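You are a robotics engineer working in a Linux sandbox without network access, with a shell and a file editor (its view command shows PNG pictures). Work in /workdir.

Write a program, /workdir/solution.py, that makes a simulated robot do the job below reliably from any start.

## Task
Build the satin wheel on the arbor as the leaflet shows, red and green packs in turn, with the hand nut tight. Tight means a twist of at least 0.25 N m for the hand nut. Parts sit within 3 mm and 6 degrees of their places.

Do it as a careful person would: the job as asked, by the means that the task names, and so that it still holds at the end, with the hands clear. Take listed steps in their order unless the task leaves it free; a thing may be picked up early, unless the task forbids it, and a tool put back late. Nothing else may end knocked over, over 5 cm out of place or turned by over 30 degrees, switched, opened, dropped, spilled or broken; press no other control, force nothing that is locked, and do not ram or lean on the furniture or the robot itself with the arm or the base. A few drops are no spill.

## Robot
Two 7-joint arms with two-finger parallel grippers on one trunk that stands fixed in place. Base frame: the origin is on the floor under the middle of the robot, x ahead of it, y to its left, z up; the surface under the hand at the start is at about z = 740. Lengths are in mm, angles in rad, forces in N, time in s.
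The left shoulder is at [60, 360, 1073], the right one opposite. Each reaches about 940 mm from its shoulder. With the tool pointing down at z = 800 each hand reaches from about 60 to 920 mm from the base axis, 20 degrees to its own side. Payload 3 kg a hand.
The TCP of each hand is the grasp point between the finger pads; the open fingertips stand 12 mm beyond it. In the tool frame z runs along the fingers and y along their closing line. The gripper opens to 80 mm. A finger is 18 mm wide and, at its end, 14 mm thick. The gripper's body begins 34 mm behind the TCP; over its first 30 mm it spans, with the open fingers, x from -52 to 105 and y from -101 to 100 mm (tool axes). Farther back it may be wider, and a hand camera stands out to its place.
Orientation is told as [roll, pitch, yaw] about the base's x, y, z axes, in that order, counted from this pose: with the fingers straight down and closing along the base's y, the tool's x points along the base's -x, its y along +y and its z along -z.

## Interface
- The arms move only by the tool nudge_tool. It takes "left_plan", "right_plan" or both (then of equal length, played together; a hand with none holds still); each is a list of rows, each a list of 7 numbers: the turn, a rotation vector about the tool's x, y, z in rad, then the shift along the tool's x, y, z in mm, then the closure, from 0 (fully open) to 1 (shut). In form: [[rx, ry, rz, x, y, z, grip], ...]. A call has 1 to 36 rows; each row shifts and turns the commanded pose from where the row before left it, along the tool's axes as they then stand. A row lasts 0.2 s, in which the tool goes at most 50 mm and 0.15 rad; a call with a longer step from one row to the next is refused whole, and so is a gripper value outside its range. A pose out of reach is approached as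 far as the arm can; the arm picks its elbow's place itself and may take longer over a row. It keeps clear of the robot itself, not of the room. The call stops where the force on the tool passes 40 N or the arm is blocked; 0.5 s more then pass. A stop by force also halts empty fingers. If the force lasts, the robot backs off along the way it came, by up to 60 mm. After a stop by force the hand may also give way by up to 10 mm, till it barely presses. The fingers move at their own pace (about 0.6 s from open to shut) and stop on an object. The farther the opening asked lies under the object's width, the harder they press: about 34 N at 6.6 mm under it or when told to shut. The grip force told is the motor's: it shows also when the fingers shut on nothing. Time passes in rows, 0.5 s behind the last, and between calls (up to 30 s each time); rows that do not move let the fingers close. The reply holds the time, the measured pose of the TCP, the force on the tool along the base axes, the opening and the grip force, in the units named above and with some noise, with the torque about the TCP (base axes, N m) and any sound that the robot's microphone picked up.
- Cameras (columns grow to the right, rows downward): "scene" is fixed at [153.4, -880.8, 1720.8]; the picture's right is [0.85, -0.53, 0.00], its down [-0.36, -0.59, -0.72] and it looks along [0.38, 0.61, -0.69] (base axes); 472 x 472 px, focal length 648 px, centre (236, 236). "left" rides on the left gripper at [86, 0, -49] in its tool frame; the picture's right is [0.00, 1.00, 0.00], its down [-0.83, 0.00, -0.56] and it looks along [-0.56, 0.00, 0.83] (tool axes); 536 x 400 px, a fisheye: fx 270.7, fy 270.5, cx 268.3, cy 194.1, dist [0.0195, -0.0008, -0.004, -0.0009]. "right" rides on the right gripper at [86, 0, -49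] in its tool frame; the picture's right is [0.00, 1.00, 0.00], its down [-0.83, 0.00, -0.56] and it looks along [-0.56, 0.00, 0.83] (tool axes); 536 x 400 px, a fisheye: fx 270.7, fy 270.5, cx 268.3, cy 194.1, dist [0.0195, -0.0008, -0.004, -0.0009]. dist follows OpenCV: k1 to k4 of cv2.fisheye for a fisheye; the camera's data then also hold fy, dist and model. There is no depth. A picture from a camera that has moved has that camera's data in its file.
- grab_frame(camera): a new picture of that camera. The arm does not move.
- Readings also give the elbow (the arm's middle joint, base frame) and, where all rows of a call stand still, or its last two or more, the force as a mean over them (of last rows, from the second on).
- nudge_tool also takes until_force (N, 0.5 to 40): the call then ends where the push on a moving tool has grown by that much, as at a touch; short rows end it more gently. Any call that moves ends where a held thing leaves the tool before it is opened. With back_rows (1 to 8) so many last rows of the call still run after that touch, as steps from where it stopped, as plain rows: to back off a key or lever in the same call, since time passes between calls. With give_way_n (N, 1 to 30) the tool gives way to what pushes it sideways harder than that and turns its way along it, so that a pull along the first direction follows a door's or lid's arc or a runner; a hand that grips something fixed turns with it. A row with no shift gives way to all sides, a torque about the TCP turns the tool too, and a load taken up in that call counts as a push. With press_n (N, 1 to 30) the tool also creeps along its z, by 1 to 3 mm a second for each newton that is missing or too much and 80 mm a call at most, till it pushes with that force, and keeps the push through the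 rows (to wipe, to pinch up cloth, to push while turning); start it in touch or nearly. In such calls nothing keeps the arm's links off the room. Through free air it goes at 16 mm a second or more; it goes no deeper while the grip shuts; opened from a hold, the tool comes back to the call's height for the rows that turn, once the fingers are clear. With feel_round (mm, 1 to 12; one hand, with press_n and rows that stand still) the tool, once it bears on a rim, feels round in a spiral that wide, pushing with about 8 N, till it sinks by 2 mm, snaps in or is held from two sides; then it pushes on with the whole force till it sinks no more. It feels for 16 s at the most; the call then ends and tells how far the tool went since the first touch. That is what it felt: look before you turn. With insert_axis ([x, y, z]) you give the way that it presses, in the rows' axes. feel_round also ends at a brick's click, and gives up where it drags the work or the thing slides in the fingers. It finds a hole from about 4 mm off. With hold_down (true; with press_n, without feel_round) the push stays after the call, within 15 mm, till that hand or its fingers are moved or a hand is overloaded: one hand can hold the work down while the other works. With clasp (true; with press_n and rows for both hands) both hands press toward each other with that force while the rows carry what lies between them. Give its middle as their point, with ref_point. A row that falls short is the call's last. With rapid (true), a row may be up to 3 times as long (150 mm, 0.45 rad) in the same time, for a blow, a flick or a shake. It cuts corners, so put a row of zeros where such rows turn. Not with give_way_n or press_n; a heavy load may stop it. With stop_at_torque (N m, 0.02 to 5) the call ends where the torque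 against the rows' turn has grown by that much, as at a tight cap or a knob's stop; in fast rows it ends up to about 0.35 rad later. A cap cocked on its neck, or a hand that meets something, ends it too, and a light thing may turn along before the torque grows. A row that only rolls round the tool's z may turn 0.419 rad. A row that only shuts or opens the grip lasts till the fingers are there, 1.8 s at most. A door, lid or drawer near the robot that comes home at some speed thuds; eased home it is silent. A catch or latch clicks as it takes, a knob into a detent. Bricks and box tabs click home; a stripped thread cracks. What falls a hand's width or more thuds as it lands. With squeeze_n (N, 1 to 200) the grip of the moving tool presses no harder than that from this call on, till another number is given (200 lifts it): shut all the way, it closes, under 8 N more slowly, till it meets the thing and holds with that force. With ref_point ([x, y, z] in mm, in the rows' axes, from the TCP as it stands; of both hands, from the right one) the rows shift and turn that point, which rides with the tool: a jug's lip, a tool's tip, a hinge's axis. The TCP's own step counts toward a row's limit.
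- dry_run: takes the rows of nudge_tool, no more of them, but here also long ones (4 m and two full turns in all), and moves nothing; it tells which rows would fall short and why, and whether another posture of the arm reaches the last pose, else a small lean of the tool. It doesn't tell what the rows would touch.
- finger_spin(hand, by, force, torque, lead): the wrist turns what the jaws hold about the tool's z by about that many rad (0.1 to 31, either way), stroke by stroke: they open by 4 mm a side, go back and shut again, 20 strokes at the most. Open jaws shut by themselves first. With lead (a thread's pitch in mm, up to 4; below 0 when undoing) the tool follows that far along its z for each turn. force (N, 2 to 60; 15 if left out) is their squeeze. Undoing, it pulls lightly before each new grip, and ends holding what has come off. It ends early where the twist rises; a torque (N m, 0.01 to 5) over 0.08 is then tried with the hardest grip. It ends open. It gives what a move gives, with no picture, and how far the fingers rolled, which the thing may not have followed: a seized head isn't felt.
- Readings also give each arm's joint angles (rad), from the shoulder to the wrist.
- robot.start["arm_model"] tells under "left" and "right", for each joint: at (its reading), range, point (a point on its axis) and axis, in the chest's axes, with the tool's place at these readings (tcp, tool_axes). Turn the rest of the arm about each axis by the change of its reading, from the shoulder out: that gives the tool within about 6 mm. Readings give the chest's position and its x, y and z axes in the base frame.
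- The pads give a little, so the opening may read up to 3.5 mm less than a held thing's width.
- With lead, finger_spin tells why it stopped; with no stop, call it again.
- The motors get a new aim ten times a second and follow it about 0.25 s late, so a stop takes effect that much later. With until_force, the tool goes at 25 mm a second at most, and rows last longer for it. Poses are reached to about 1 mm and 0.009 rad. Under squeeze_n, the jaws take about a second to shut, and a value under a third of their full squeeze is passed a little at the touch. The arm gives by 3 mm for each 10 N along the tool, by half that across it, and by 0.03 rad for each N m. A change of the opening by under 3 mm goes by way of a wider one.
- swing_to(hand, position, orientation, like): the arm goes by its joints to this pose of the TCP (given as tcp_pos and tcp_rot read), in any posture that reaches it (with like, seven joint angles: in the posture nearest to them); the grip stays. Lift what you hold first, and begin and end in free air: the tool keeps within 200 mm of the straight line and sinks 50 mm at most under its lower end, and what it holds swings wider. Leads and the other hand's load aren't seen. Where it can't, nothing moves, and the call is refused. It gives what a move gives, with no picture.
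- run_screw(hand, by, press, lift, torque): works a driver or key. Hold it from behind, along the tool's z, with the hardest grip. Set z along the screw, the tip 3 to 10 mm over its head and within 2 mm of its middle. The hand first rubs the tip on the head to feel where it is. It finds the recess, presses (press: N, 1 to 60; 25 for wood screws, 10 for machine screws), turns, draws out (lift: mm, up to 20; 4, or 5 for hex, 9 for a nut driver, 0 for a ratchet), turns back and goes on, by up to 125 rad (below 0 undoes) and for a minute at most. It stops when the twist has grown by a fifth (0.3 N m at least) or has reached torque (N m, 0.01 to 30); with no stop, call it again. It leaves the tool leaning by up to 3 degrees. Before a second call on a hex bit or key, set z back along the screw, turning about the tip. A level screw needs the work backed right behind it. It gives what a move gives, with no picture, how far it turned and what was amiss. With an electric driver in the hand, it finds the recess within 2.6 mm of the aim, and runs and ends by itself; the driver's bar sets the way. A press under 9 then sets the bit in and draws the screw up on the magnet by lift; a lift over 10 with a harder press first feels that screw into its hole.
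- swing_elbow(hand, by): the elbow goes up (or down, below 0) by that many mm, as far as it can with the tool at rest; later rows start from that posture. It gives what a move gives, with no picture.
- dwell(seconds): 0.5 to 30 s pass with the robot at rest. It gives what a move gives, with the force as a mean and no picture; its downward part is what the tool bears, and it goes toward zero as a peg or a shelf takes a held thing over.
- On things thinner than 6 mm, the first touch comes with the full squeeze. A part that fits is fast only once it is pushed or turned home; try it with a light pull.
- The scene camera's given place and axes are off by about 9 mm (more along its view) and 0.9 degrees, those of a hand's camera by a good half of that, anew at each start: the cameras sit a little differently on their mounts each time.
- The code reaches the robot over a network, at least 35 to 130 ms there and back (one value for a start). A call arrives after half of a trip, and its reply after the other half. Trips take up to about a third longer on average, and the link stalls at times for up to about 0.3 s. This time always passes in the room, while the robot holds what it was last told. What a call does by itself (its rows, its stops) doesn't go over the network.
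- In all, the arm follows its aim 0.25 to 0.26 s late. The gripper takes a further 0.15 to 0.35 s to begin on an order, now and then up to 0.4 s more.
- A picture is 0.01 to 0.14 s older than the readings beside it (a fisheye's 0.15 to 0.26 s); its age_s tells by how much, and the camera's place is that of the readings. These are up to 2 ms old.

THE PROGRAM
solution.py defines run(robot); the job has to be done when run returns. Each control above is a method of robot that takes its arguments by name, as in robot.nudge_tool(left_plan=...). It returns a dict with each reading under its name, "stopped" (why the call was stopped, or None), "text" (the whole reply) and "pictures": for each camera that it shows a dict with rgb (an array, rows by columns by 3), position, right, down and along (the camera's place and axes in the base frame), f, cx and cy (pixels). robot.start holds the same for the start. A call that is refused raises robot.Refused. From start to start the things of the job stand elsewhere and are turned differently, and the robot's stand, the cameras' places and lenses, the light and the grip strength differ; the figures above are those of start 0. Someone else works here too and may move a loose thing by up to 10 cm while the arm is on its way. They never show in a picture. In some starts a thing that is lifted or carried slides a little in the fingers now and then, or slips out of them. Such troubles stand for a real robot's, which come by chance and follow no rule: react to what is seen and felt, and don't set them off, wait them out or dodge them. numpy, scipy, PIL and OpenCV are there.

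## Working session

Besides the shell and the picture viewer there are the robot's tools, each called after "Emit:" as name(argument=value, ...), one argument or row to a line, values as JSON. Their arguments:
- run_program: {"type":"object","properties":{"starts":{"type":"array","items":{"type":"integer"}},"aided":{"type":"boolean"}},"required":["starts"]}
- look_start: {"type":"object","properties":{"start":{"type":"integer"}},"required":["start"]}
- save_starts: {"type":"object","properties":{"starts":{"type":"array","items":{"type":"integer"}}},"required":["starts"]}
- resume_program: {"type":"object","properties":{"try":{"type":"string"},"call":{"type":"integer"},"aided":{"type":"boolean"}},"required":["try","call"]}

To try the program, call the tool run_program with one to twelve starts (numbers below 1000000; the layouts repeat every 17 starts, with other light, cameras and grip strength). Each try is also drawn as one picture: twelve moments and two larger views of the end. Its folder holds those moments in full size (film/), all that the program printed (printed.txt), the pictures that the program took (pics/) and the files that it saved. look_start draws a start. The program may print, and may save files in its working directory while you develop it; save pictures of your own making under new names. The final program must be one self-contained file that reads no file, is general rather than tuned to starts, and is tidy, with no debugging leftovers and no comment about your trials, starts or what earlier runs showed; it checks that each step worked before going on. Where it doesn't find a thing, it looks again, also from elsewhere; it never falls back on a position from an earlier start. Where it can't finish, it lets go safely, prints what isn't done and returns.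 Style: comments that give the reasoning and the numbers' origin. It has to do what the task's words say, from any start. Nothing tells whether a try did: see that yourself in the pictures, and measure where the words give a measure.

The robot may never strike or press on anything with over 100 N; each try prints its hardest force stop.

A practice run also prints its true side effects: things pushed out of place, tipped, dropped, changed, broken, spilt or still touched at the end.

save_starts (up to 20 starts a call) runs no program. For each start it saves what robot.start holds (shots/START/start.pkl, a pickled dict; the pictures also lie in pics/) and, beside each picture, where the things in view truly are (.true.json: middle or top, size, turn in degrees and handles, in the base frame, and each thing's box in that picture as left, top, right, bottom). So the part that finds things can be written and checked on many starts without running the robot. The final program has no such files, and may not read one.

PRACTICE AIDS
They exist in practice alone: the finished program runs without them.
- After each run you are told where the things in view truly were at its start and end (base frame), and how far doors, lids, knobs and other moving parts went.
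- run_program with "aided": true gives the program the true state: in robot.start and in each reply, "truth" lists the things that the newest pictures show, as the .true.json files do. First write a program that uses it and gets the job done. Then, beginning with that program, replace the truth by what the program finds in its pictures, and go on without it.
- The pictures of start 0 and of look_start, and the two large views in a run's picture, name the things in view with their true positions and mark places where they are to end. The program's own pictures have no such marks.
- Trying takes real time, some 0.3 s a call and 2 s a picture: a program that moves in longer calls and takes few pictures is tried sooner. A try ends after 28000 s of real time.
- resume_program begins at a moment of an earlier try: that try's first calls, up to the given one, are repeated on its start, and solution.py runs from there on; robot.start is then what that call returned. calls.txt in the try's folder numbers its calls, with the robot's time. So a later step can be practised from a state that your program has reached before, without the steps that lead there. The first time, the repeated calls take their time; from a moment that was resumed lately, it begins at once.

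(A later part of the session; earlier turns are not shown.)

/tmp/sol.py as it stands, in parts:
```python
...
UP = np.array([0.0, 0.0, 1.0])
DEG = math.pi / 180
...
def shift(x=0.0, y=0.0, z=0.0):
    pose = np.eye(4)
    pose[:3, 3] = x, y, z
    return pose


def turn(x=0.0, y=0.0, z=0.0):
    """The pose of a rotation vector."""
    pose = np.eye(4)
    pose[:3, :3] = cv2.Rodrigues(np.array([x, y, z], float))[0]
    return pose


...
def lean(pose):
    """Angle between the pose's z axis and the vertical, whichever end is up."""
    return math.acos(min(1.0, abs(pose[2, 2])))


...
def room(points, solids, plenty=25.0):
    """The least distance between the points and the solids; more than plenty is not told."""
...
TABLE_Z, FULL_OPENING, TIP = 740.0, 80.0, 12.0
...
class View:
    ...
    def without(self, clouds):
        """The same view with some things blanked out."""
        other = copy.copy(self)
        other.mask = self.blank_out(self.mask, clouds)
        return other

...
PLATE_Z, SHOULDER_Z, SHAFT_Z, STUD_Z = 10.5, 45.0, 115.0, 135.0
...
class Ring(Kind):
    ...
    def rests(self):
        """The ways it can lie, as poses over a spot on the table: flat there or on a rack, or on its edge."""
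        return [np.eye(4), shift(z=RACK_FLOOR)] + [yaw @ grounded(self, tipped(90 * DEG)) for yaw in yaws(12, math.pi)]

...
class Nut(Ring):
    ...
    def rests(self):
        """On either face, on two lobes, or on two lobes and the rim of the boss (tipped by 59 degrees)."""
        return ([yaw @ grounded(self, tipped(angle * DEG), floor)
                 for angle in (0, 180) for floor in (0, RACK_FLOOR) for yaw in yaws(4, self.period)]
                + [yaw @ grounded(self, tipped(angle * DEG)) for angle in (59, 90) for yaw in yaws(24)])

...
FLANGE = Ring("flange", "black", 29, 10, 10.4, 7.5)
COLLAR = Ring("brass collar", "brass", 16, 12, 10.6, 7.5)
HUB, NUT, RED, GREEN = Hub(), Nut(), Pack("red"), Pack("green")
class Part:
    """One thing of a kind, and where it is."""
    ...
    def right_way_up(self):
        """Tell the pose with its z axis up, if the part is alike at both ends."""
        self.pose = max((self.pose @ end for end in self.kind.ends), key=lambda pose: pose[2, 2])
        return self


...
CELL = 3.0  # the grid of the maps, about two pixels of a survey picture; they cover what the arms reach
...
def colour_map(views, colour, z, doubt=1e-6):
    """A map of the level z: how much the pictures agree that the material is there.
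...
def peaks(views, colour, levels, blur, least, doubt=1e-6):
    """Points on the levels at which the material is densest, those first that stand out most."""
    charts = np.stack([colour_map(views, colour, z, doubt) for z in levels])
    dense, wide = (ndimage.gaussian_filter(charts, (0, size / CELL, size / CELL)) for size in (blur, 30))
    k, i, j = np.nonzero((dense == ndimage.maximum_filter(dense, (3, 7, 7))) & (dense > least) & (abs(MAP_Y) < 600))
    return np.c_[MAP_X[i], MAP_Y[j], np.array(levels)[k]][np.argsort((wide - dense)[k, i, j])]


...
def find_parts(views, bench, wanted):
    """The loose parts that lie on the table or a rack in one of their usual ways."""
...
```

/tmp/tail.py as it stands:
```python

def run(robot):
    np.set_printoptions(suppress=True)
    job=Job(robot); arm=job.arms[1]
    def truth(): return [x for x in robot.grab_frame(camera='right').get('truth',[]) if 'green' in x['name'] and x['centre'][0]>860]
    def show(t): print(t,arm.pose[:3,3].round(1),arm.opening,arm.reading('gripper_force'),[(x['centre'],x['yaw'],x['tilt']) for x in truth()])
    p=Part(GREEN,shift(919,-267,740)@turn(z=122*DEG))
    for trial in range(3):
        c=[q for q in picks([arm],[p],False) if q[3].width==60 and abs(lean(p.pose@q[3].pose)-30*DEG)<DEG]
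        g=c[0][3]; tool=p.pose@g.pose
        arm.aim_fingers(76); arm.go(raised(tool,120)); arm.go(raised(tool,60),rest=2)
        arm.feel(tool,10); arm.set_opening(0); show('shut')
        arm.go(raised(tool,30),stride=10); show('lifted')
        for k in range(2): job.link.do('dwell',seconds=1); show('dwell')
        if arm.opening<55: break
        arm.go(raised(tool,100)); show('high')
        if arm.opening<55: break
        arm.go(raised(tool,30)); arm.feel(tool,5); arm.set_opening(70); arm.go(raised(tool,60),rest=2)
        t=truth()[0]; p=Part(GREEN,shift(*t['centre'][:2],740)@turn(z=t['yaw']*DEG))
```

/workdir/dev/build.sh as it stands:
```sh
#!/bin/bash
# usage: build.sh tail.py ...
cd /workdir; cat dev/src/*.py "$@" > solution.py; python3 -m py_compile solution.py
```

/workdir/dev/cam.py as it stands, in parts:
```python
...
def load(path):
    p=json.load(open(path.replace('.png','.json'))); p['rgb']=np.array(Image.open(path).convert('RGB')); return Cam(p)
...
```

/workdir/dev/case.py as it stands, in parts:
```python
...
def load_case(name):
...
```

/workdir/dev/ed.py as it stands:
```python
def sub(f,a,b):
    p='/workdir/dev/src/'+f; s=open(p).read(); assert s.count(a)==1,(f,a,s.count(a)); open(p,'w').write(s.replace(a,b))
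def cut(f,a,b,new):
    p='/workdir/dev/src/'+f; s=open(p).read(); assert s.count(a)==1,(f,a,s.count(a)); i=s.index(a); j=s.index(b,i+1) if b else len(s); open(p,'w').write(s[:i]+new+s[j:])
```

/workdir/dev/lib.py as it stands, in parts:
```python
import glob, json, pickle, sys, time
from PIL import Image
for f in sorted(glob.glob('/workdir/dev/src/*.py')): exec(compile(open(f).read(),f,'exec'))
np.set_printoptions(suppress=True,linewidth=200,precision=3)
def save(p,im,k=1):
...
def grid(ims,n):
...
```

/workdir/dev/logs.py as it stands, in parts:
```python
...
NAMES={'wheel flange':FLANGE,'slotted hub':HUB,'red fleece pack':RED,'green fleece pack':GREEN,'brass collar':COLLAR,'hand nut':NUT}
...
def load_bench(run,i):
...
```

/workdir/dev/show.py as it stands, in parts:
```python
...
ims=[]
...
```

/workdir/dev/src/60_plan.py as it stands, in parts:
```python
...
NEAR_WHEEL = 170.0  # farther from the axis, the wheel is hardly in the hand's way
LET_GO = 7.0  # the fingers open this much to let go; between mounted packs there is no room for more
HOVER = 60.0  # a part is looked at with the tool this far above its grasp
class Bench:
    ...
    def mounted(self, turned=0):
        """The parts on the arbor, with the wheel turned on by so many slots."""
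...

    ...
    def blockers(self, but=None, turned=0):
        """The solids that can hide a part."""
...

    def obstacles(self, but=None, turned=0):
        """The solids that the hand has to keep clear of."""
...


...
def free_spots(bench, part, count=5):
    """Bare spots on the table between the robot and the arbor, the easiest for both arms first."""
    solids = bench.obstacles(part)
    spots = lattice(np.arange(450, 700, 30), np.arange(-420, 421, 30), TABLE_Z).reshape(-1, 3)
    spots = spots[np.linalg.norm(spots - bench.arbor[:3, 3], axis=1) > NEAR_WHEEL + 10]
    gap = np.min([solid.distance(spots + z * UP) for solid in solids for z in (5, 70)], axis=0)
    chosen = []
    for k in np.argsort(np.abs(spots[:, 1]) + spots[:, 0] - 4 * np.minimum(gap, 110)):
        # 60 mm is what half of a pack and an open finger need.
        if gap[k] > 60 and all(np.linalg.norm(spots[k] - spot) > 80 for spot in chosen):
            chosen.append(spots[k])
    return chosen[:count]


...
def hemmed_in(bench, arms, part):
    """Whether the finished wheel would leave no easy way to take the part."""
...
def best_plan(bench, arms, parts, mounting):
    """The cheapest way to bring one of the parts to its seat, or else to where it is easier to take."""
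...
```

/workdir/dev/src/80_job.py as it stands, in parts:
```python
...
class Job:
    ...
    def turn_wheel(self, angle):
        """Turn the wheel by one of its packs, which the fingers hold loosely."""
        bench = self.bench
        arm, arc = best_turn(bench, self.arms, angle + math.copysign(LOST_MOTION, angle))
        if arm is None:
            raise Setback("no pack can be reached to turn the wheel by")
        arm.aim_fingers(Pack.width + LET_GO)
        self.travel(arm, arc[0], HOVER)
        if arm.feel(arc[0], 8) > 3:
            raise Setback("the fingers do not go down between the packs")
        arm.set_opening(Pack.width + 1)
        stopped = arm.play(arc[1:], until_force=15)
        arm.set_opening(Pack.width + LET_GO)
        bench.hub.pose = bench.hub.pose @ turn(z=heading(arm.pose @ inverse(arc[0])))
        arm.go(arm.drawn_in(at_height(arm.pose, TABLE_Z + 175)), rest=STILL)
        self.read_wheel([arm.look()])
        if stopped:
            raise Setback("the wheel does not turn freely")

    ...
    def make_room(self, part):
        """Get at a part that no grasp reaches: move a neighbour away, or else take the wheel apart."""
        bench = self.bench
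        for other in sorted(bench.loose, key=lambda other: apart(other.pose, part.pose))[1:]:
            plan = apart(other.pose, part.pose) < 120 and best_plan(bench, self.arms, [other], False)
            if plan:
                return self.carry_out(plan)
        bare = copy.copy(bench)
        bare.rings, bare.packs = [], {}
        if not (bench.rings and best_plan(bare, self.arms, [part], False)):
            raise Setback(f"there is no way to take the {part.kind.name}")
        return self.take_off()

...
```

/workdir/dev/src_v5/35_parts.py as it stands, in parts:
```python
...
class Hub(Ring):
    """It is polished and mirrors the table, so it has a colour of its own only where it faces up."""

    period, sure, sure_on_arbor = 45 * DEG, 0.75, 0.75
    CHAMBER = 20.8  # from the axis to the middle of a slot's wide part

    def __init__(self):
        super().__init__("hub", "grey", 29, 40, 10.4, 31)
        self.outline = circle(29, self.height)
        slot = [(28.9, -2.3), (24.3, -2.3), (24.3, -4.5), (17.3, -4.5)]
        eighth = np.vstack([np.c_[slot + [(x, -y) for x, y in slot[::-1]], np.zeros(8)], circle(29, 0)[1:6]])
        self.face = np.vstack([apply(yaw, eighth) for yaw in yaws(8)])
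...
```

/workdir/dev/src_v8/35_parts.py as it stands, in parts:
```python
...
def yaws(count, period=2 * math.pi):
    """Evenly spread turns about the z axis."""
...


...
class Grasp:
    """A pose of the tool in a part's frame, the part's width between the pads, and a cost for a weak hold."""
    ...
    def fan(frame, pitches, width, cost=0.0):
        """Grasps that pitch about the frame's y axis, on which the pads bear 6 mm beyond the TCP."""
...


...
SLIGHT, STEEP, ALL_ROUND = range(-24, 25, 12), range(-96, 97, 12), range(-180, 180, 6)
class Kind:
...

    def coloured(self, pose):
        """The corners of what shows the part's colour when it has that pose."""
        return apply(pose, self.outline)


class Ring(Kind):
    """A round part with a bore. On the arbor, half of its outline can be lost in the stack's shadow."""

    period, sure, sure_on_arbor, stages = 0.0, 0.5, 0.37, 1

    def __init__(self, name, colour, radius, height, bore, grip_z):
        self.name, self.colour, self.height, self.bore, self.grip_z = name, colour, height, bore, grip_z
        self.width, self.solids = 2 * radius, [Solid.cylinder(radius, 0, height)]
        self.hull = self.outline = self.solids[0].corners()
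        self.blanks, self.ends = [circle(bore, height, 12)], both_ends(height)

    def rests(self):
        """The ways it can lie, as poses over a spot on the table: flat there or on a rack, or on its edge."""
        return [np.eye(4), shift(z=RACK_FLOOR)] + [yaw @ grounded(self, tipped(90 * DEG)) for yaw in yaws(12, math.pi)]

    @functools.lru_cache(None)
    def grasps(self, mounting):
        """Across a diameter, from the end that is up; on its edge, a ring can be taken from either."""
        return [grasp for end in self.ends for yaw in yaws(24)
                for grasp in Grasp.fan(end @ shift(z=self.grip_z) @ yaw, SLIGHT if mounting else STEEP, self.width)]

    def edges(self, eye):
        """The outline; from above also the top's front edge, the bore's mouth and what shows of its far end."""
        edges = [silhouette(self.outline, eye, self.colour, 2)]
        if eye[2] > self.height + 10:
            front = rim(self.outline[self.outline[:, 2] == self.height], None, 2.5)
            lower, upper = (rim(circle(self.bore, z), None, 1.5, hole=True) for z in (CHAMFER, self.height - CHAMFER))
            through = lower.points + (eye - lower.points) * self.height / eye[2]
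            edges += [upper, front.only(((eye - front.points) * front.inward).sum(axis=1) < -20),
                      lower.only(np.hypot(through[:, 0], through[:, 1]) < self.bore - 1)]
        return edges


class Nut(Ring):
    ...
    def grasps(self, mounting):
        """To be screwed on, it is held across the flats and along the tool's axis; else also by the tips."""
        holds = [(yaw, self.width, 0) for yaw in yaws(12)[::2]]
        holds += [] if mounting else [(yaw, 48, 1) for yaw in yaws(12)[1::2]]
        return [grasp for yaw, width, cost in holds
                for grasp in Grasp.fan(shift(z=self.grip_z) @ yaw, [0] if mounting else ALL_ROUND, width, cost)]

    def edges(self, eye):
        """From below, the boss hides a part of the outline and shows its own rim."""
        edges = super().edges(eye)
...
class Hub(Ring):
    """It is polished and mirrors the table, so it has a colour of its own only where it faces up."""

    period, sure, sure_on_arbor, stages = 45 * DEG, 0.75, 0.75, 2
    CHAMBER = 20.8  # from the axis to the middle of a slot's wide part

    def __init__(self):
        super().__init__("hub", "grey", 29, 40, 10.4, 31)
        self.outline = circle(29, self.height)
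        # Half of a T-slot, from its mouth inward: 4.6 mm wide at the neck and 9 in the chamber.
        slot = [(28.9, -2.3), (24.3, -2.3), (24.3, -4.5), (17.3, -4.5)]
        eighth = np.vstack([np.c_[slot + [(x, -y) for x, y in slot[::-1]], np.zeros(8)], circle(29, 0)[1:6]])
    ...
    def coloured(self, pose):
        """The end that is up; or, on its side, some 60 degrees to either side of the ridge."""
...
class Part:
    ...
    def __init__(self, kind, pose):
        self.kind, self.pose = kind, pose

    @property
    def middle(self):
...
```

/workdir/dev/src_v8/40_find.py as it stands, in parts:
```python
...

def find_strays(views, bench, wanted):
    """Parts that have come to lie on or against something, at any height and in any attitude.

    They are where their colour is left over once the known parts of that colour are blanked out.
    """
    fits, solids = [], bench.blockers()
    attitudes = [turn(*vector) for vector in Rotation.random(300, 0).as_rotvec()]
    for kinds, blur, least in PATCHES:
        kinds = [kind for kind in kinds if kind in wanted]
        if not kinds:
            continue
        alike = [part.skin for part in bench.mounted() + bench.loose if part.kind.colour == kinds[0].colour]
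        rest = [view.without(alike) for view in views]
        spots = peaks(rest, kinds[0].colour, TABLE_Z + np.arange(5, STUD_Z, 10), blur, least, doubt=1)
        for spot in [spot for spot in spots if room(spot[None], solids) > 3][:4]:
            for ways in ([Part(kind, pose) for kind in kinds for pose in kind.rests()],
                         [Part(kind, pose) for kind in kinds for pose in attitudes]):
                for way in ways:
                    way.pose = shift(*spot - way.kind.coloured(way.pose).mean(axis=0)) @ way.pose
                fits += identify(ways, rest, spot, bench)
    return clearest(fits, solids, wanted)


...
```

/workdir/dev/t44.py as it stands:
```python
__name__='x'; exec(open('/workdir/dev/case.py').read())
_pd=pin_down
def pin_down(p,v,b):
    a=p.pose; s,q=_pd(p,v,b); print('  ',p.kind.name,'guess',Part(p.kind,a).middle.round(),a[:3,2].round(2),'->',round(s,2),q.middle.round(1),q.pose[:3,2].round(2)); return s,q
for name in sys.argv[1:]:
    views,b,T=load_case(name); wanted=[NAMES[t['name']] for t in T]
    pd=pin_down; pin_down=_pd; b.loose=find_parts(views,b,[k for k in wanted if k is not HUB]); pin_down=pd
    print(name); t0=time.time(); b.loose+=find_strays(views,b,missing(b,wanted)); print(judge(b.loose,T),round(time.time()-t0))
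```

```bash
cd /workdir; export OMP_NUM_THREADS=1; python3 dev/show.py 025_start65_4,687,54,846,brass 025_start66_9,634,-16,847,black 025_start70_3,719,-22,854,black; python3 dev/t44.py 025_start65_4 025_start66_9 025_start70_3
```

```text
025_start65_4
['MISSING brass[687, 54, 846] tilt 25'] 2
025_start66_9
   hand nut guess [859. -11. 782.] [ 0.43 -0.74  0.52] -> 0.24 [856.8  -8.5 786.5] [ 0.3  -0.73  0.62]
   hand nut guess [850. -16. 785.] [1. 0. 0.] -> 0.38 [850.3 -13.8 774.7] [ 0.96 -0.25  0.13]
   hand nut guess [873. -20. 790.] [ 0.  0. -1.] -> 0.45 [873.7 -22.3 790.2] [-0.2   0.08 -0.98]
   hand nut guess [856. -19. 783.] [0.68 0.66 0.31] -> 0.54 [867.1 -29.6 779.1] [0.75 0.6  0.28]
   hand nut guess [856. -19. 784.] [0.72 0.63 0.29] -> 0.35 [854.2 -20.7 790. ] [0.77 0.6  0.24]
   hand nut guess [854. -19. 784.] [0.82 0.54 0.2 ] -> 0.33 [852.7 -22.2 793.4] [0.81 0.54 0.22]
['MISSING hand [634, -16, 847] tilt 179'] 4
025_start70_3
   flange guess [920. -91. 785.] [0.71 0.71 0.  ] -> 0.45 [918.6 -92.8 784.7] [0.72 0.67 0.18]
   flange guess [920. -90. 785.] [0.72 0.63 0.29] -> 0.44 [918.6 -93.1 784.7] [0.73 0.67 0.16]
   flange guess [920. -90. 785.] [0.68 0.66 0.31] -> 0.47 [918.  -93.2 785.5] [0.73 0.66 0.16]
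   flange guess [918. -90. 785.] [0.82 0.54 0.2 ] -> 0.41 [925.4 -86.8 777.7] [0.59 0.77 0.25]
   flange guess [693. -52. 775.] [0. 0. 1.] -> 0.15 [685.  -52.3 790.7] [-0.14 -0.33  0.93]
   flange guess [693. -52. 775.] [0.71 0.71 0.  ] -> 0.14 [695.4 -52.9 775.7] [-0.85 -0.5   0.12]
   flange guess [696. -52. 775.] [0.56 0.7  0.43] -> 0.19 [695.5 -50.  785. ] [0.66 0.59 0.47]
   flange guess [694. -52. 775.] [0.67 0.6  0.44] -> 0.14 [694.7 -49.7 785. ] [0.62 0.59 0.52]
   flange guess [694. -52. 775.] [0.61 0.63 0.48] -> 0.12 [695.7 -50.1 785.3] [0.62 0.59 0.51]
   flange guess [750. -43. 775.] [-0.5   0.87  0.  ] -> 0.22 [750.9 -47.5 778.9] [ 0.63 -0.75  0.2 ]
   flange guess [747. -40. 775.] [0. 0. 1.] -> 0.11 [749.2 -42.9 777.9] [ 0.11 -0.1   0.99]
   flange guess [752. -41. 775.] [ 0.51 -0.84 -0.15] -> 0.19 [750.5 -43.4 778.5] [ 0.6  -0.8   0.02]
   flange guess [752. -42. 775.] [-0.58  0.8   0.12] -> 0.16 [750.  -49.2 786.2] [ 0.63 -0.77  0.03]
   flange guess [753. -43. 775.] [ 0.55 -0.83 -0.08] -> 0.15 [750.1 -48.1 786.7] [-0.61  0.79  0.05]
['MISSING flang[719, -22, 854] tilt 24'] 5
```

View /tmp/c.png

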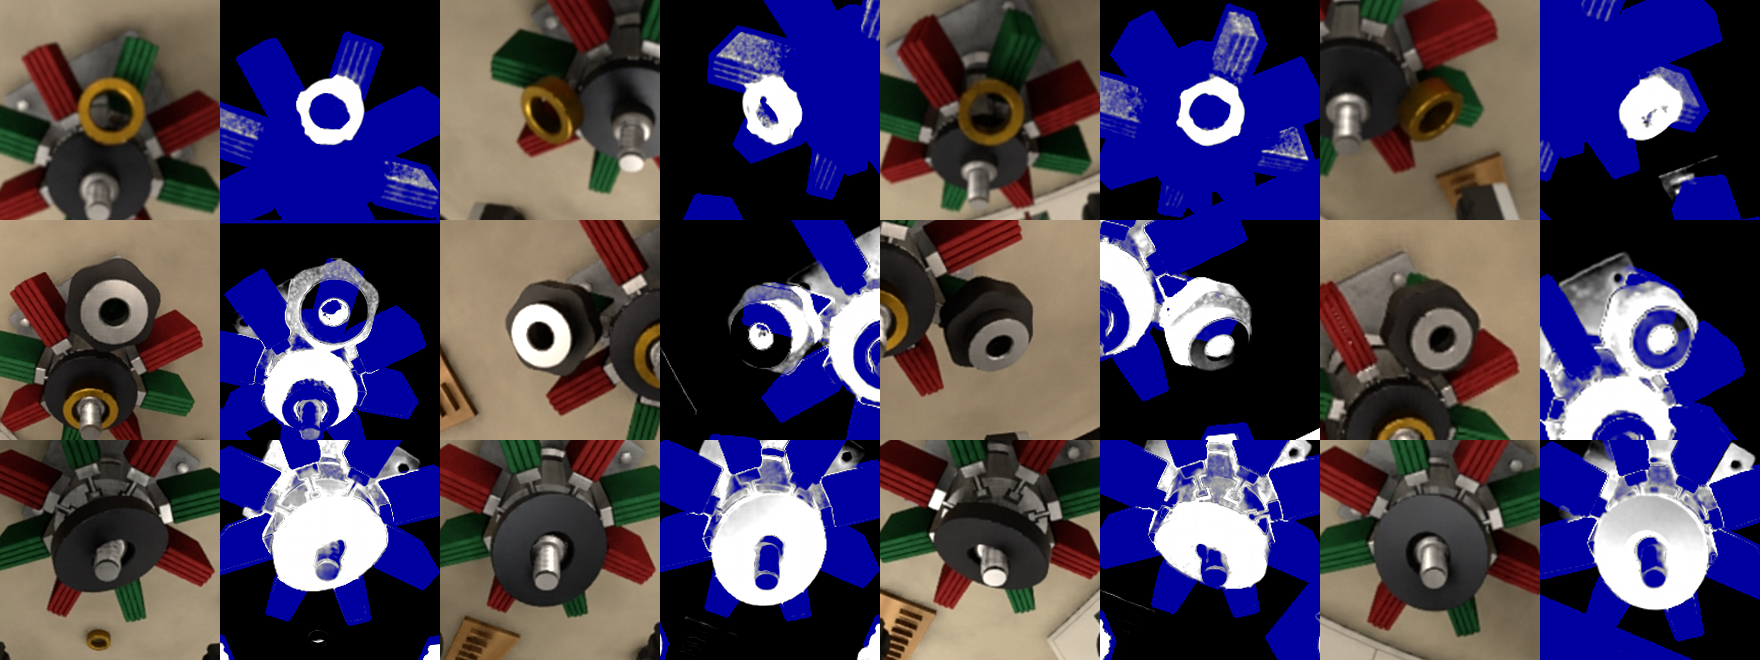

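```bash
cd /workdir; export OMP_NUM_THREADS=1; cat > dev/t50.py <<'EOF'
__name__='x'; exec(open('/workdir/dev/case.py').read())
for name,kind,blur in (('025_start65_4',COLLAR,8),('025_start65_5',COLLAR,8),('025_start66_9',NUT,13),('025_start66_10',NUT,13)):
    views,b,T=load_case(name); wanted=[NAMES[t['name']] for t in T]
    b.loose=find_parts(views,b,wanted); solids=b.blockers()
    alike=[p.skin for p in b.mounted()+b.loose if p.kind.colour==kind.colour]; rest=[v.without(alike) for v in views]
    for least in (0.1,):
        levels=TABLE_Z+np.arange(5,STUD_Z,10); s=peaks(rest,kind.colour,levels,blur,least,doubt=1)
        out=[]
        for p in s[:9]:
            c=colour_map(rest,kind.colour,p[2],1); d,w=(ndimage.gaussian_filter(c,z/CELL)[int((p[0]-300)/3),int((p[1]+700)/3)] for z in (blur,30))
            out.append(f'{p.astype(int).tolist()} {d:.2f} {w:.2f} r{room(p[None],solids):.0f}')
        print(name,len(s),*out,sep=' | ')
EOF
python3 dev/t50.py
```

```text
025_start65_4 | 7 | [684, 59, 835] 0.55 0.13 r1 | [765, 77, 805] 0.18 0.05 r-7 | [678, -10, 805] 0.19 0.06 r-7 | [765, -16, 805] 0.13 0.03 r-7 | [690, 38, 745] 0.16 0.07 r-5 | [780, 17, 755] 0.13 0.06 r4 | [735, 35, 745] 0.11 0.07 r-5
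025_start65_5 | 5 | [684, 59, 835] 0.57 0.14 r1 | [765, 77, 805] 0.18 0.04 r-7 | [678, -10, 805] 0.19 0.06 r-7 | [765, -13, 805] 0.12 0.03 r-7 | [777, 26, 765] 0.13 0.06 r14
025_start66_9 | 23 | [636, -13, 825] 0.45 0.19 r-4 | [858, -16, 785] 0.35 0.13 r6 | [639, 35, 745] 0.44 0.29 r-5 | [687, 71, 745] 0.36 0.22 r-5 | [909, -64, 865] 0.18 0.06 r-0 | [849, 182, 765] 0.20 0.08 r-2 | [900, 137, 865] 0.17 0.06 r1 | [1017, -544, 815] 0.19 0.08 r25 | [699, 14, 745] 0.30 0.21 r-5
025_start66_10 | 26 | [636, -13, 825] 0.43 0.18 r-4 | [858, -16, 785] 0.33 0.12 r6 | [690, 71, 745] 0.40 0.23 r-5 | [639, 35, 745] 0.44 0.29 r-5 | [849, 182, 765] 0.20 0.08 r-2 | [1017, -466, 815] 0.21 0.10 r25 | [909, -64, 865] 0.15 0.04 r-0 | [912, 134, 855] 0.16 0.05 r8 | [864, 185, 805] 0.15 0.07 r3
```

```bash
cd /workdir; export OMP_NUM_THREADS=1; cat > /tmp/e3.py <<'EOF'
exec(open('/workdir/dev/ed.py').read())
sub('40_find.py','''def find_strays(''','''def surfaced(spots, solids):
    """The spots that are in free air, or at most 20 mm under it: from above, a height is told poorly."""
    for spot in spots:
        yield from [spot + z * UP for z in (0, 10, 20) if room((spot + z * UP)[None], solids) > 4][:1]


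def find_strays(''')
sub('40_find.py','[spot for spot in spots if room(spot[None], solids) > 3][:4]:','itertools.islice(surfaced(spots, solids), 5):')
EOF
python3 /tmp/e3.py; dev/build.sh; python3 dev/t44.py 025_start65_4 025_start66_9 | awk '/->/{split($0,a,"-> "); if (a[2]+0<0.45) next} 1'; python3 dev/case.py '025_start6[56]*'
```

```text
025_start65_4
   brass collar guess [688.  53. 845.] [-0.87  0.5   0.  ] -> 0.47 [689.   53.  844.5] [-0.84  0.51  0.2 ]
   brass collar guess [686.  54. 845.] [0. 0. 1.] -> 0.8 [687.2  53.5 845.7] [-0.37  0.25  0.9 ]
   brass collar guess [687.  54. 845.] [ 0.19 -0.31 -0.93] -> 0.82 [687.1  53.8 845.9] [-0.39  0.26  0.88]
   brass collar guess [687.  53. 845.] [ 0.34 -0.15 -0.93] -> 0.83 [687.1  53.8 845.8] [-0.38  0.27  0.88]
   brass collar guess [687.  54. 845.] [ 0.5  -0.34 -0.8 ] -> 0.81 [687.1  53.8 845.9] [-0.38  0.27  0.89]
[] 3
025_start66_9
   hand nut guess [634. -16. 850.] [ 0.  0. -1.] -> 0.81 [633.4 -15.8 846.7] [ 0.01  0.03 -1.  ]
   hand nut guess [634. -12. 842.] [ 0.43 -0.74  0.52] -> 0.5 [631.8 -13.7 838.7] [ 0.39 -0.51  0.76]
   hand nut guess [638. -14. 840.] [0. 0. 1.] -> 0.72 [633.5 -15.6 836.3] [-0.   -0.03  1.  ]
   hand nut guess [635. -15. 850.] [ 0.1   0.1  -0.99] -> 0.82 [633.4 -15.8 846.7] [ 0.01  0.03 -1.  ]
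   hand nut guess [635. -15. 850.] [ 0.21  0.16 -0.96] -> 0.81 [633.4 -15.8 846.7] [ 0.01  0.03 -1.  ]
   hand nut guess [636. -11. 842.] [-0.09 -0.71  0.7 ] -> 0.5 [632.2 -12.1 835.6] [ 0.18 -0.58  0.79]
   hand nut guess [873. -20. 790.] [ 0.  0. -1.] -> 0.45 [873.7 -22.3 790.2] [-0.2   0.08 -0.98]
   hand nut guess [856. -19. 783.] [0.68 0.66 0.31] -> 0.54 [867.1 -29.6 779.1] [0.75 0.6  0.28]
[] 9
025_start65_1 | 7s | stray green
025_start65_4 | 5s | stray brass
025_start65_5 | 5s | stray brass
025_start65_6 | 5s | stray brass
025_start66_10 | 10s | stray hand 
025_start66_11 | 11s | stray hand 
025_start66_9 | 10s | stray hand 
19 cases; seconds [ 5. 10. 11.]
```

```bash
cd /workdir; export OMP_NUM_THREADS=1; cat > /tmp/e3.py <<'EOF'
exec(open('/workdir/dev/ed.py').read())
cut('35_parts.py','''    @functools.lru_cache(None)
    def grasps(self, mounting):
        """Also by its ends''','    def coloured(self, pose):\n        """The end','')
cut('35_parts.py','        """Across a diameter, from the end that is up','    def edges(self, eye):','''        """Across a diameter, from the end that is up; on its edge, a ring can be taken from either.

        There it can also be moved by its faces, beside the bore, if the hand has no room across it.
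        """
        grasps = [grasp for end in self.ends for yaw in yaws(24)
                  for grasp in Grasp.fan(end @ shift(z=self.grip_z) @ yaw, SLIGHT if mounting else STEEP, self.width)]
        for yaw, flip in [] if mounting else itertools.product(yaws(24), yaws(2)):
            frame = shift(z=self.height / 2) @ yaw @ turn(x=90 * DEG) @ shift(z=14) @ flip
            grasps += Grasp.fan(frame, [0], self.height, 1)
        return grasps

''')
sub('35_parts.py','period, sure, sure_on_arbor, stages = 0.0, 0.5, 0.37, 1','period, sure, sure_on_arbor, stages = 0.0, 0.5, 0.37, 2')
sub('35_parts.py','period, sure, sure_on_arbor, stages = 45 * DEG, 0.75, 0.75, 2','period, sure, sure_on_arbor = 45 * DEG, 0.75, 0.75')
sub('35_parts.py','''        self.kind, self.pose = kind, pose
''','''        self.kind, self.pose = kind, pose
        self.cramped = False  # whether room is being made to get at it
''')
sub('60_plan.py','''LET_GO = 7.0''','''NEAR_PART = 120.0  # and farther than this from a part, nor is a neighbour
LET_GO = 7.0''')
sub('60_plan.py','''    spots = spots[np.linalg.norm(spots - bench.arbor[:3, 3], axis=1) > NEAR_WHEEL + 10]
''','''    shunned = [(other.pose, NEAR_PART) for other in bench.loose if other.cramped and other is not part]
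    for pose, near in shunned + [(bench.arbor, NEAR_WHEEL)]:
        spots = spots[np.linalg.norm(spots[:, :2] - pose[:2, 3], axis=1) > near + 10]
''')
sub('80_job.py','''        bench = self.bench
        for other in sorted(bench.loose''','''        bench, part.cramped = self.bench, True
        for other in sorted(bench.loose''')
sub('80_job.py','part.pose) < 120 and','part.pose) < NEAR_PART and')
EOF
python3 /tmp/e3.py; dev/build.sh; cat dev/t48.py; python3 - <<'EOF'
import pickle
for i,b in enumerate(pickle.load(open('/workdir/runs/025_start67/benches.pkl','rb'))): print(i,b[0],b[1])
EOF
```

```text
exec(open('/workdir/dev/logs.py').read())
b,arms,why,todo=load_bench(sys.argv[1],int(sys.argv[2])); print(why,b.arbor[:3,3].round())
for p in [p for p in b.loose if sys.argv[3] in p.kind.name]:
  for _ in range(4):
    t0=time.time(); pl=best_plan(b,arms,[p],True) or best_plan(b,arms,[p],False)
    print(p.kind.name,p.middle.round(),round(p.tip/DEG),'hemmed',hemmed_in(b,arms,p),pl and (pl.mounting,pl.arm.name,pl.grasp.width,round(lean(p.pose@pl.grasp.pose)/DEG),round(lean(pl.place.pose@pl.grasp.pose)/DEG)),round(time.time()-t0,1))
    if not pl or pl.mounting: break
    p.pose=pl.place.pose; p.right_way_up()
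0 259 the green pack is not in the fingers
1 379 the green pack is not in the fingers
2 517 the red pack is not in the fingers
3 777 the brass collar is not in the fingers
4 1970 the green pack could not be mounted
```

```bash
cd /workdir; export OMP_NUM_THREADS=1; sed -n '/def load_bench/,/return/p' dev/logs.py; python3 dev/t48.py 025_start67 4 brass; grep -A1 "STOCK" runs/025_start67/debug.txt | tail -2 | cut -c1-200
```

```text
def load_bench(run,i):
    n,why,d,todo=pickle.load(open(f'/workdir/runs/{run}/benches.pkl','rb'))[i]; b=Bench(); b.arbor,b.leaflet,b.racks=d['arbor'],d['leaflet'],d['racks']
    b.loose=[Part(KINDS[k],p) for k,p in d['loose']]; b.rings=[Part(KINDS[k],p) for k,p in d['rings']]; b.packs={k:KINDS[v] for k,v in d['packs'].items()}
    b.hub=next((r for r in b.rings if r.kind is HUB),None)
    with open(f'/workdir/runs/{run}/rec.pkl','rb') as f: st=pickle.load(f)[2]
    st['pictures']={h:dict(p,rgb=cv2.imdecode(p['rgb'],1)) for h,p in st['pictures'].items()}
    link=Link(type('R',(),dict(start=st,Refused=Exception))())
    return b,[Arm(link,'left'),Arm(link,'right')],why,[KINDS[k] for k in todo]
the green pack could not be mounted [670.  30. 740.]
brass collar [566.  -4. 755.] 90 hemmed True (False, 'left', 32, 20, 16) 1.4
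brass collar [540. 180. 756.] 90 hemmed False (False, 'right', 32, 30, 60) 1.4
brass collar [ 450. -300.  746.] 0 hemmed False (True, 'right', 32, 0, 0) 1.2
STOCK [('han', 451, 240, 753, 0), ('bra', 566, -4, 755, 90)] racks 2
PLAN flange [670.  30. 840.] right restage [450.   0. 740.] slot None w 58 68 tilt 0 0
```

```bash
cd /workdir; export OMP_NUM_THREADS=1; cat > dev/t51.py <<'EOF'
exec(open('/workdir/dev/logs.py').read())
b,arms,why,todo=load_bench('025_start67',3); print(len(b.packs),len(b.rings))
rng=np.random.default_rng(0); loose=b.loose
for kind in (COLLAR,FLANGE,NUT):
  res=collections.Counter(); T=[]
  for i in range(16):
    a=rng.uniform(0,2*np.pi); r=rng.uniform(95,135); rest=[q for q in kind.rests() if lean(q)>0.5]
    p=Part(kind,shift(*b.arbor[:2,3]+r*np.array([np.cos(a),np.sin(a)]),740)@rest[rng.integers(len(rest))]); b.loose=[p]; chain=''
    if room(p.skin,b.obstacles(p))<0: continue
    for _ in range(5):
        t0=time.time(); pl=(not hemmed_in(b,arms,p) and best_plan(b,arms,[p],True)) or best_plan(b,arms,[p],False); T.append(time.time()-t0)
        chain+='-' if not pl else 'M' if pl.mounting else f'{pl.grasp.width:.0f},'
        if not pl or pl.mounting: break
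        p.pose=pl.place.pose; p.right_way_up()
    res[chain]+=1
  print(kind.name,dict(res),round(max(T),1))
EOF
python3 dev/t51.py
```

```text
8 3
brass collar {'32,M': 2, '-': 5, '12,32,M': 7, '32,32,M': 2} 1.5
flange {'10,58,M': 7, '58,58,M': 1, '58,M': 6, '-': 2} 1.6
hand nut {'48,M': 3, '-': 10, '48,48,M': 1} 0.9
```

```bash
cd /workdir; export OMP_NUM_THREADS=1; cat > /tmp/e3.py <<'EOF'
exec(open('/workdir/dev/ed.py').read())
cut('35_parts.py','        """Across a diameter, from the end that is up','    def edges(self, eye):','''        """Across a diameter, from the end that is up; on its edge, a ring can be taken from either."""
        frames = [end @ shift(z=self.grip_z) @ yaw for end in self.ends for yaw in yaws(24)]
        grasps = [grasp for frame in frames for grasp in Grasp.fan(frame, SLIGHT if mounting else STEEP, self.width)]
        return grasps if mounting else grasps + self.by_the_faces()

    def by_the_faces(self):
        """Grasps beside the bore, for a ring on its edge where the hand has no room across it."""
        frames = [shift(z=self.height / 2) @ yaw @ turn(x=90 * DEG) @ shift(z=self.bore + 3.5) @ flip
                  for yaw in yaws(24) for flip in yaws(2)]
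        return [grasp for frame in frames for grasp in Grasp.fan(frame, [0], self.height, 1)]

''')
cut('35_parts.py','        """To be screwed on, it is held','    def edges(self, eye):','''        """To be screwed on, it is held across the flats and along the tool's axis; else also by the tips."""
        frames = [shift(z=self.grip_z) @ yaw for yaw in yaws(12)]
        if mounting:
            return [grasp for frame in frames[::2] for grasp in Grasp.fan(frame, [0], self.width)]
        return self.by_the_faces() + [grasp for frame, hold in zip(frames, 6 * [(self.width, 0), (48, 1)])
                                      for grasp in Grasp.fan(frame, ALL_ROUND, *hold)]

''')
EOF
python3 /tmp/e3.py; dev/build.sh; python3 dev/t51.py
```

```text
8 3
brass collar {'32,M': 2, '-': 5, '12,32,M': 7, '32,32,M': 2} 1.4
flange {'10,58,M': 7, '58,58,M': 1, '58,M': 6, '-': 2} 1.5
hand nut {'48,M': 3, '26,48,M': 6, '-': 4, '48,48,M': 1} 0.9
```

```bash
cd /workdir; cp -r dev/src dev/src_v9; dev/build.sh dev/harness.py dev/stress.py; awk 'length>120{print FILENAME":"FNR": "length}' dev/src/*.py
```

```text
(no output)
```

Emit:
run_program(
  starts=[71,72,73,74,75,76],
  aided=true,
)

```text
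start 71: the program ran to its end; ended at 2068 s after 1251 calls; force stops 0; side effects: none; picture: runs/028_start71/film.png
truly, at the start (base frame, mm): wheel flange middle [545.0, 45.0, 745.0], turned -66.0 degrees; wheel flange middle [628.0, 77.0, 745.0], turned -179.0 degrees; slotted hub middle [460.0, -176.0, 760.0], turned -89.0 degrees; red fleece pack middle [812.0, 294.0, 760.0], turned -50.0 degrees; red fleece pack middle [712.0, 93.0, 760.0], turned 71.0 degrees; red fleece pack middle [737.0, 273.0, 760.0], turned 29.0 degrees; red fleece pack middle [768.0, 169.0, 760.0], turned 122.0 degrees; green fleece pack middle [797.0, -147.0, 760.0], turned -102.0 degrees; green fleece pack middle [538.0, -333.0, 760.0], turned 42.0 degrees; green fleece pack middle [634.0, -516.0, 760.0], turned -145.0 degrees; green fleece pack middle [598.0, -254.0, 760.0], turned 6.0 degrees; brass collar middle [818.0, -278.0, 746.0], turned 150.0 degrees; hand nut middle [632.0, -190.0, 753.0], turned 161.0 degrees; pack rack middle [635.0, 240.0, 748.0], turned -90.0 degrees; pack rack middle [635.0, -380.0, 748.0], turned -90.0 degrees
truly, at the end (base frame, mm): wheel flange middle [670.0, -69.0, 790.0], turned -68.0 degrees; wheel flange middle [670.0, -70.0, 840.0], turned -147.0 degrees; slotted hub middle [670.0, -70.0, 815.0], turned -90.0 degrees; red fleece pack middle [718.0, -70.0, 814.0], turned 0.0 degrees; red fleece pack middle [671.0, -117.0, 814.0], turned -89.0 degrees; red fleece pack middle [623.0, -70.0, 814.0], turned 180.0 degrees; red fleece pack middle [670.0, -22.0, 814.0], turned 90.0 degrees; green fleece pack middle [636.0, -103.0, 814.0], turned -136.0 degrees; green fleece pack middle [704.0, -104.0, 814.0], turned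 -45.0 degrees; green fleece pack middle [637.0, -36.0, 814.0], turned 135.0 degrees; brass collar middle [670.0, -69.0, 851.0], turned 94.0 degrees; hand nut middle [670.0, -70.0, 870.0], turned -134.0 degrees; pack rack middle [635.0, -384.0, 748.0], turned -90.0 degrees
Setback: the red pack is not in the fingers.
Setback: the red pack is not where it should be.
Setback: the red pack is not in the fingers.
Setback: the green pack is not in the fingers.
Setback: the flange is not in the fingers.
Setback: the flange is not in the fingers.
Setback: the brass collar is not in the fingers.
Setback: the brass collar is not in the fingers.
Setback: the hand nut is not in the fingers.
Setback: the hand nut is not in the fingers.
The wheel is built and the hand nut is tight.
cpu 133 calls 1251

start 72: the program ran to its end; ended at 1471 s after 904 calls; force stops 0; side effects: none; picture: runs/028_start72/film.png
truly, at the start (base frame, mm): wheel flange middle [613.0, -5.0, 745.0], turned 44.0 degrees; wheel flange middle [781.0, 173.0, 745.0], turned -110.0 degrees; slotted hub middle [482.0, 456.0, 760.0], turned 31.0 degrees; red fleece pack middle [505.0, 112.0, 760.0], turned -2.0 degrees; red fleece pack middle [869.0, 416.0, 760.0], turned 63.0 degrees; red fleece pack middle [748.0, 385.0, 760.0], turned -129.0 degrees; red fleece pack middle [470.0, 249.0, 760.0], turned 112.0 degrees; green fleece pack middle [595.0, -99.0, 768.0], turned 72.0 degrees; green fleece pack middle [762.0, -149.0, 760.0], turned -26.0 degrees; green fleece pack middle [488.0, 41.0, 760.0], turned -99.0 degrees; green fleece pack middle [459.0, -62.0, 760.0], turned 108.0 degrees; brass collar middle [446.0, -173.0, 746.0], turned -89.0 degrees; hand nut middle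 [675.0, 246.0, 753.0], turned -95.0 degrees; pack rack middle [635.0, 440.0, 748.0], turned -90.0 degrees; pack rack middle [635.0, -180.0, 748.0], turned -90.0 degrees
truly, at the end (base frame, mm): wheel flange middle [670.0, 130.0, 790.0], turned 97.0 degrees; wheel flange middle [670.0, 131.0, 840.0], turned 118.0 degrees; slotted hub middle [670.0, 131.0, 815.0], turned 0.0 degrees; red fleece pack middle [670.0, 83.0, 814.0], turned -90.0 degrees; red fleece pack middle [718.0, 130.0, 814.0], turned 0.0 degrees; red fleece pack middle [670.0, 178.0, 814.0], turned 90.0 degrees; red fleece pack middle [622.0, 130.0, 814.0], turned 180.0 degrees; green fleece pack middle [637.0, 97.0, 814.0], turned -135.0 degrees; green fleece pack middle [636.0, 164.0, 814.0], turned 135.0 degrees; green fleece pack middle [704.0, 164.0, 814.0], turned 45.0 degrees; green fleece pack middle [704.0, 97.0, 814.0], turned -45.0 degrees; brass collar middle [670.0, 130.0, 851.0], turned -62.0 degrees; hand nut middle [670.0, 130.0, 870.0], turned 86.0 degrees; pack rack middle [635.0, 440.0, 748.0], turned -90.0 degrees
Setback: the red pack is not in the fingers.
Setback: the hub is not where it should be.
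Setback: the red pack is not in the fingers.
Setback: the flange is not in the fingers.
Setback: the brass collar is not in the fingers.
The wheel is built and the hand nut is tight.
cpu 87 calls 904

start 73: the program ran to its end; ended at 1032 s after 706 calls; force stops 0; side effects: wheel flange1 on the floor; picture: runs/028_start73/film.png
truly, at the start (base frame, mm): wheel flange middle [491.0, 142.0, 745.0], turned -97.0 degrees; wheel flange middle [488.0, -50.0, 745.0], turned -5.0 degrees; slotted hub middle [783.0, 122.0, 760.0], turned 127.0 degrees; red fleece pack middle [591.0, 494.0, 760.0], turned -90.0 degrees; red fleece pack middle [811.0, 412.0, 760.0], turned 54.0 degrees; red fleece pack middle [746.0, 220.0, 760.0], turned -31.0 degrees; red fleece pack middle [467.0, 172.0, 760.0], turned 24.0 degrees; green fleece pack middle [804.0, -241.0, 760.0], turned 78.0 degrees; green fleece pack middle [705.0, -100.0, 760.0], turned -16.0 degrees; green fleece pack middle [494.0, -253.0, 760.0], turned -71.0 degrees; green fleece pack middle [796.0, -328.0, 760.0], turned 49.0 degrees; brass collar middle [665.0, 184.0, 746.0], turned 50.0 degrees; hand nut middle [543.0, -154.0, 753.0], turned -107.0 degrees; pack rack middle [635.0, 340.0, 748.0], turned -90.0 degrees; pack rack middle [635.0, -280.0, 748.0], turned -90.0 degrees
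truly, at the end (base frame, mm): wheel flange middle [670.0, 31.0, 790.0], turned -50.0 degrees; slotted hub middle [670.0, 31.0, 815.0], turned 135.0 degrees; red fleece pack middle [670.0, 78.0, 814.0], turned 90.0 degrees; red fleece pack middle [670.0, -17.0, 814.0], turned -90.0 degrees; red fleece pack middle [718.0, 31.0, 814.0], turned 0.0 degrees; red fleece pack middle [622.0, 30.0, 814.0], turned 180.0 degrees; green fleece pack middle [636.0, 64.0, 814.0], turned 135.0 degrees; green fleece pack middle [704.0, 64.0, 814.0], turned 45.0 degrees; green fleece pack middle [704.0, -3.0, 814.0], turned -45.0 degrees; green fleece pack middle [636.0, -3.0, 814.0], turned -135.0 degrees; brass collar middle [665.0, 184.0, 746.0], turned 50.0 degrees; hand nut middle [543.0, -154.0, 753.0], turned -107.0 degrees; leaflet middle [948.0, 63.0, 873.0], turned -93.0 degrees; pack rack middle [635.0, 340.0, 748.0], turned -90.0 degrees; pack rack middle [635.0, -280.0, 748.0], turned -90.0 degrees
Setback: the green pack is not in the fingers.
Setback: the green pack is not where it should be.
Setback: the flange is not in the fingers.
Setback: no flange is seen.
Setback: no flange is seen.
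harness quit ('no flange is seen',)
cpu 81 calls 706

start 74: the program ran to its end; ended at 1797 s after 1077 calls; force stops 0; side effects: none; picture: runs/028_start74/film.png
truly, at the start (base frame, mm): wheel flange middle [516.0, 217.0, 745.0], turned 124.0 degrees; wheel flange middle [561.0, -11.0, 745.0], turned -90.0 degrees; slotted hub middle [779.0, -33.0, 760.0], turned 167.0 degrees; red fleece pack middle [436.0, 296.0, 760.0], turned 153.0 degrees; red fleece pack middle [775.0, 223.0, 760.0], turned -37.0 degrees; red fleece pack middle [637.0, 198.0, 760.0], turned 97.0 degrees; red fleece pack middle [508.0, 411.0, 760.0], turned 89.0 degrees; green fleece pack middle [632.0, -208.0, 768.0], turned -176.0 degrees; green fleece pack middle [464.0, -188.0, 760.0], turned 20.0 degrees; green fleece pack middle [539.0, -292.0, 760.0], turned -51.0 degrees; green fleece pack middle [776.0, -159.0, 760.0], turned 92.0 degrees; brass collar middle [669.0, -71.0, 746.0], turned -126.0 degrees; hand nut middle [785.0, 110.0, 753.0], turned 67.0 degrees; pack rack middle [635.0, -230.0, 748.0], turned -90.0 degrees; pack rack middle [635.0, 390.0, 748.0], turned -90.0 degrees
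truly, at the end (base frame, mm): wheel flange middle [670.0, 80.0, 790.0], turned 149.0 degrees; wheel flange middle [670.0, 80.0, 840.0], turned -91.0 degrees; slotted hub middle [670.0, 80.0, 815.0], turned -89.0 degrees; red fleece pack middle [671.0, 33.0, 814.0], turned -89.0 degrees; red fleece pack middle [669.0, 128.0, 814.0], turned 91.0 degrees; red fleece pack middle [622.0, 81.0, 814.0], turned 178.0 degrees; red fleece pack middle [718.0, 81.0, 814.0], turned 1.0 degrees; green fleece pack middle [704.0, 47.0, 814.0], turned -44.0 degrees; green fleece pack middle [637.0, 45.0, 814.0], turned -133.0 degrees; green fleece pack middle [635.0, 114.0, 814.0], turned 136.0 degrees; green fleece pack middle [703.0, 115.0, 814.0], turned 46.0 degrees; brass collar middle [670.0, 80.0, 851.0], turned -106.0 degrees; hand nut middle [670.0, 80.0, 870.0], turned -60.0 degrees; pack rack middle [635.0, 390.0, 748.0], turned -90.0 degrees
Setback: the red pack is not in the fingers.
Setback: the red pack is not in the fingers.
Setback: the brass collar is not in the fingers.
Setback: the brass collar is not in the fingers.
Setback: the hand nut is not in the fingers.
Setback: the hand nut is not in the fingers.
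Setback: the hand nut is not in the fingers.
The wheel is built and the hand nut is tight.
cpu 93 calls 1077

start 75: the program ran to its end; ended at 1169 s after 753 calls; force stops 0; side effects: none; picture: runs/028_start75/film.png
truly, at the start (base frame, mm): wheel flange middle [517.0, 427.0, 745.0], turned 12.0 degrees; wheel flange middle [635.0, -87.0, 745.0], turned 84.0 degrees; slotted hub middle [755.0, 208.0, 760.0], turned -77.0 degrees; red fleece pack middle [724.0, 544.0, 760.0], turned 177.0 degrees; red fleece pack middle [554.0, 237.0, 760.0], turned 97.0 degrees; red fleece pack middle [684.0, 203.0, 760.0], turned 106.0 degrees; red fleece pack middle [472.0, 216.0, 760.0], turned 6.0 degrees; green fleece pack middle [731.0, -71.0, 760.0], turned -131.0 degrees; green fleece pack middle [844.0, -220.0, 760.0], turned 38.0 degrees; green fleece pack middle [465.0, -155.0, 760.0], turned 11.0 degrees; green fleece pack middle [426.0, -55.0, 760.0], turned 130.0 degrees; brass collar middle [525.0, 141.0, 746.0], turned 24.0 degrees; hand nut middle [509.0, -28.0, 753.0], turned 35.0 degrees; pack rack middle [635.0, 390.0, 748.0], turned -90.0 degrees; pack rack middle [635.0, -230.0, 748.0], turned -90.0 degrees
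truly, at the end (base frame, mm): wheel flange middle [670.0, 80.0, 790.0], turned -72.0 degrees; wheel flange middle [635.0, -87.0, 745.0], turned 84.0 degrees; slotted hub middle [670.0, 80.0, 815.0], turned -90.0 degrees; red fleece pack middle [670.0, 127.0, 814.0], turned 90.0 degrees; red fleece pack middle [717.0, 79.0, 814.0], turned 0.0 degrees; red fleece pack middle [622.0, 80.0, 814.0], turned 180.0 degrees; red fleece pack middle [670.0, 32.0, 814.0], turned -90.0 degrees; green fleece pack middle [636.0, 46.0, 814.0], turned -135.0 degrees; green fleece pack middle [717.0, 71.0, 854.0], turned 45.0 degrees; green fleece pack middle [703.0, 46.0, 814.0], turned -45.0 degrees; green fleece pack middle [635.0, 112.0, 815.0], turned 139.0 degrees; brass collar middle [525.0, 141.0, 746.0], turned 24.0 degrees; hand nut middle [509.0, -28.0, 753.0], turned 35.0 degrees; leaflet middle [940.0, 84.0, 873.0], turned -95.0 degrees; pack rack middle [635.0, -230.0, 748.0], turned -90.0 degrees; pack rack middle [635.0, 390.0, 748.0], turned -90.0 degrees
Setback: the red pack is not in the fingers.
Setback: the red pack is not in the fingers.
Setback: the green pack is not in the fingers.
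Setback: the green pack is not where it should be.
Setback: the green pack is not where it should be.
harness quit ('the green pack is not where it should be',)
cpu 86 calls 753

start 76: the program ran to its end; ended at 1266 s after 851 calls; force stops 0; side effects: wheel collar on the floor; picture: runs/028_start76/film.png
truly, at the start (base frame, mm): wheel flange middle [793.0, -100.0, 745.0], turned -77.0 degrees; wheel flange middle [572.0, -205.0, 745.0], turned -157.0 degrees; slotted hub middle [819.0, 276.0, 760.0], turned 116.0 degrees; red fleece pack middle [553.0, 97.0, 760.0], turned 168.0 degrees; red fleece pack middle [790.0, 155.0, 760.0], turned -147.0 degrees; red fleece pack middle [542.0, 283.0, 767.0], turned 144.0 degrees; red fleece pack middle [695.0, 389.0, 760.0], turned 25.0 degrees; green fleece pack middle [759.0, -381.0, 760.0], turned -11.0 degrees; green fleece pack middle [757.0, -231.0, 760.0], turned 115.0 degrees; green fleece pack middle [668.0, -220.0, 760.0], turned 152.0 degrees; green fleece pack middle [728.0, -496.0, 760.0], turned -161.0 degrees; brass collar middle [456.0, 0.0, 746.0], turned 36.0 degrees; hand nut middle [568.0, -39.0, 753.0], turned -132.0 degrees; pack rack middle [568.0, 238.0, 748.0], turned -124.0 degrees; pack rack middle [635.0, -380.0, 748.0], turned -90.0 degrees
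truly, at the end (base frame, mm): wheel flange middle [670.0, -70.0, 790.0], turned -94.0 degrees; wheel flange middle [670.0, -70.0, 840.0], turned -153.0 degrees; slotted hub middle [670.0, -70.0, 815.0], turned -89.0 degrees; red fleece pack middle [718.0, -69.0, 814.0], turned 1.0 degrees; red fleece pack middle [669.0, -22.0, 814.0], turned 91.0 degrees; red fleece pack middle [622.0, -71.0, 814.0], turned -179.0 degrees; red fleece pack middle [671.0, -118.0, 814.0], turned -89.0 degrees; green fleece pack middle [705.0, -103.0, 814.0], turned -44.0 degrees; green fleece pack middle [637.0, -104.0, 814.0], turned -134.0 degrees; green fleece pack middle [704.0, -36.0, 814.0], turned 45.0 degrees; green fleece pack middle [636.0, -37.0, 814.0], turned 136.0 degrees; hand nut middle [449.0, 90.0, 753.0], turned -150.0 degrees; leaflet middle [960.0, -53.0, 873.0], turned -88.0 degrees; pack rack middle [635.0, -380.0, 748.0], turned -90.0 degrees; pack rack middle [569.0, 239.0, 748.0], turned -124.0 degrees
Setback: the red pack is not in the fingers.
Setback: the red pack is not in the fingers.
Setback: the green pack is not in the fingers.
Setback: the brass collar is not in the fingers.
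Setback: no brass collar is seen.
Setback: no brass collar is seen.
harness quit ('no brass collar is seen',)
cpu 77 calls 851
```

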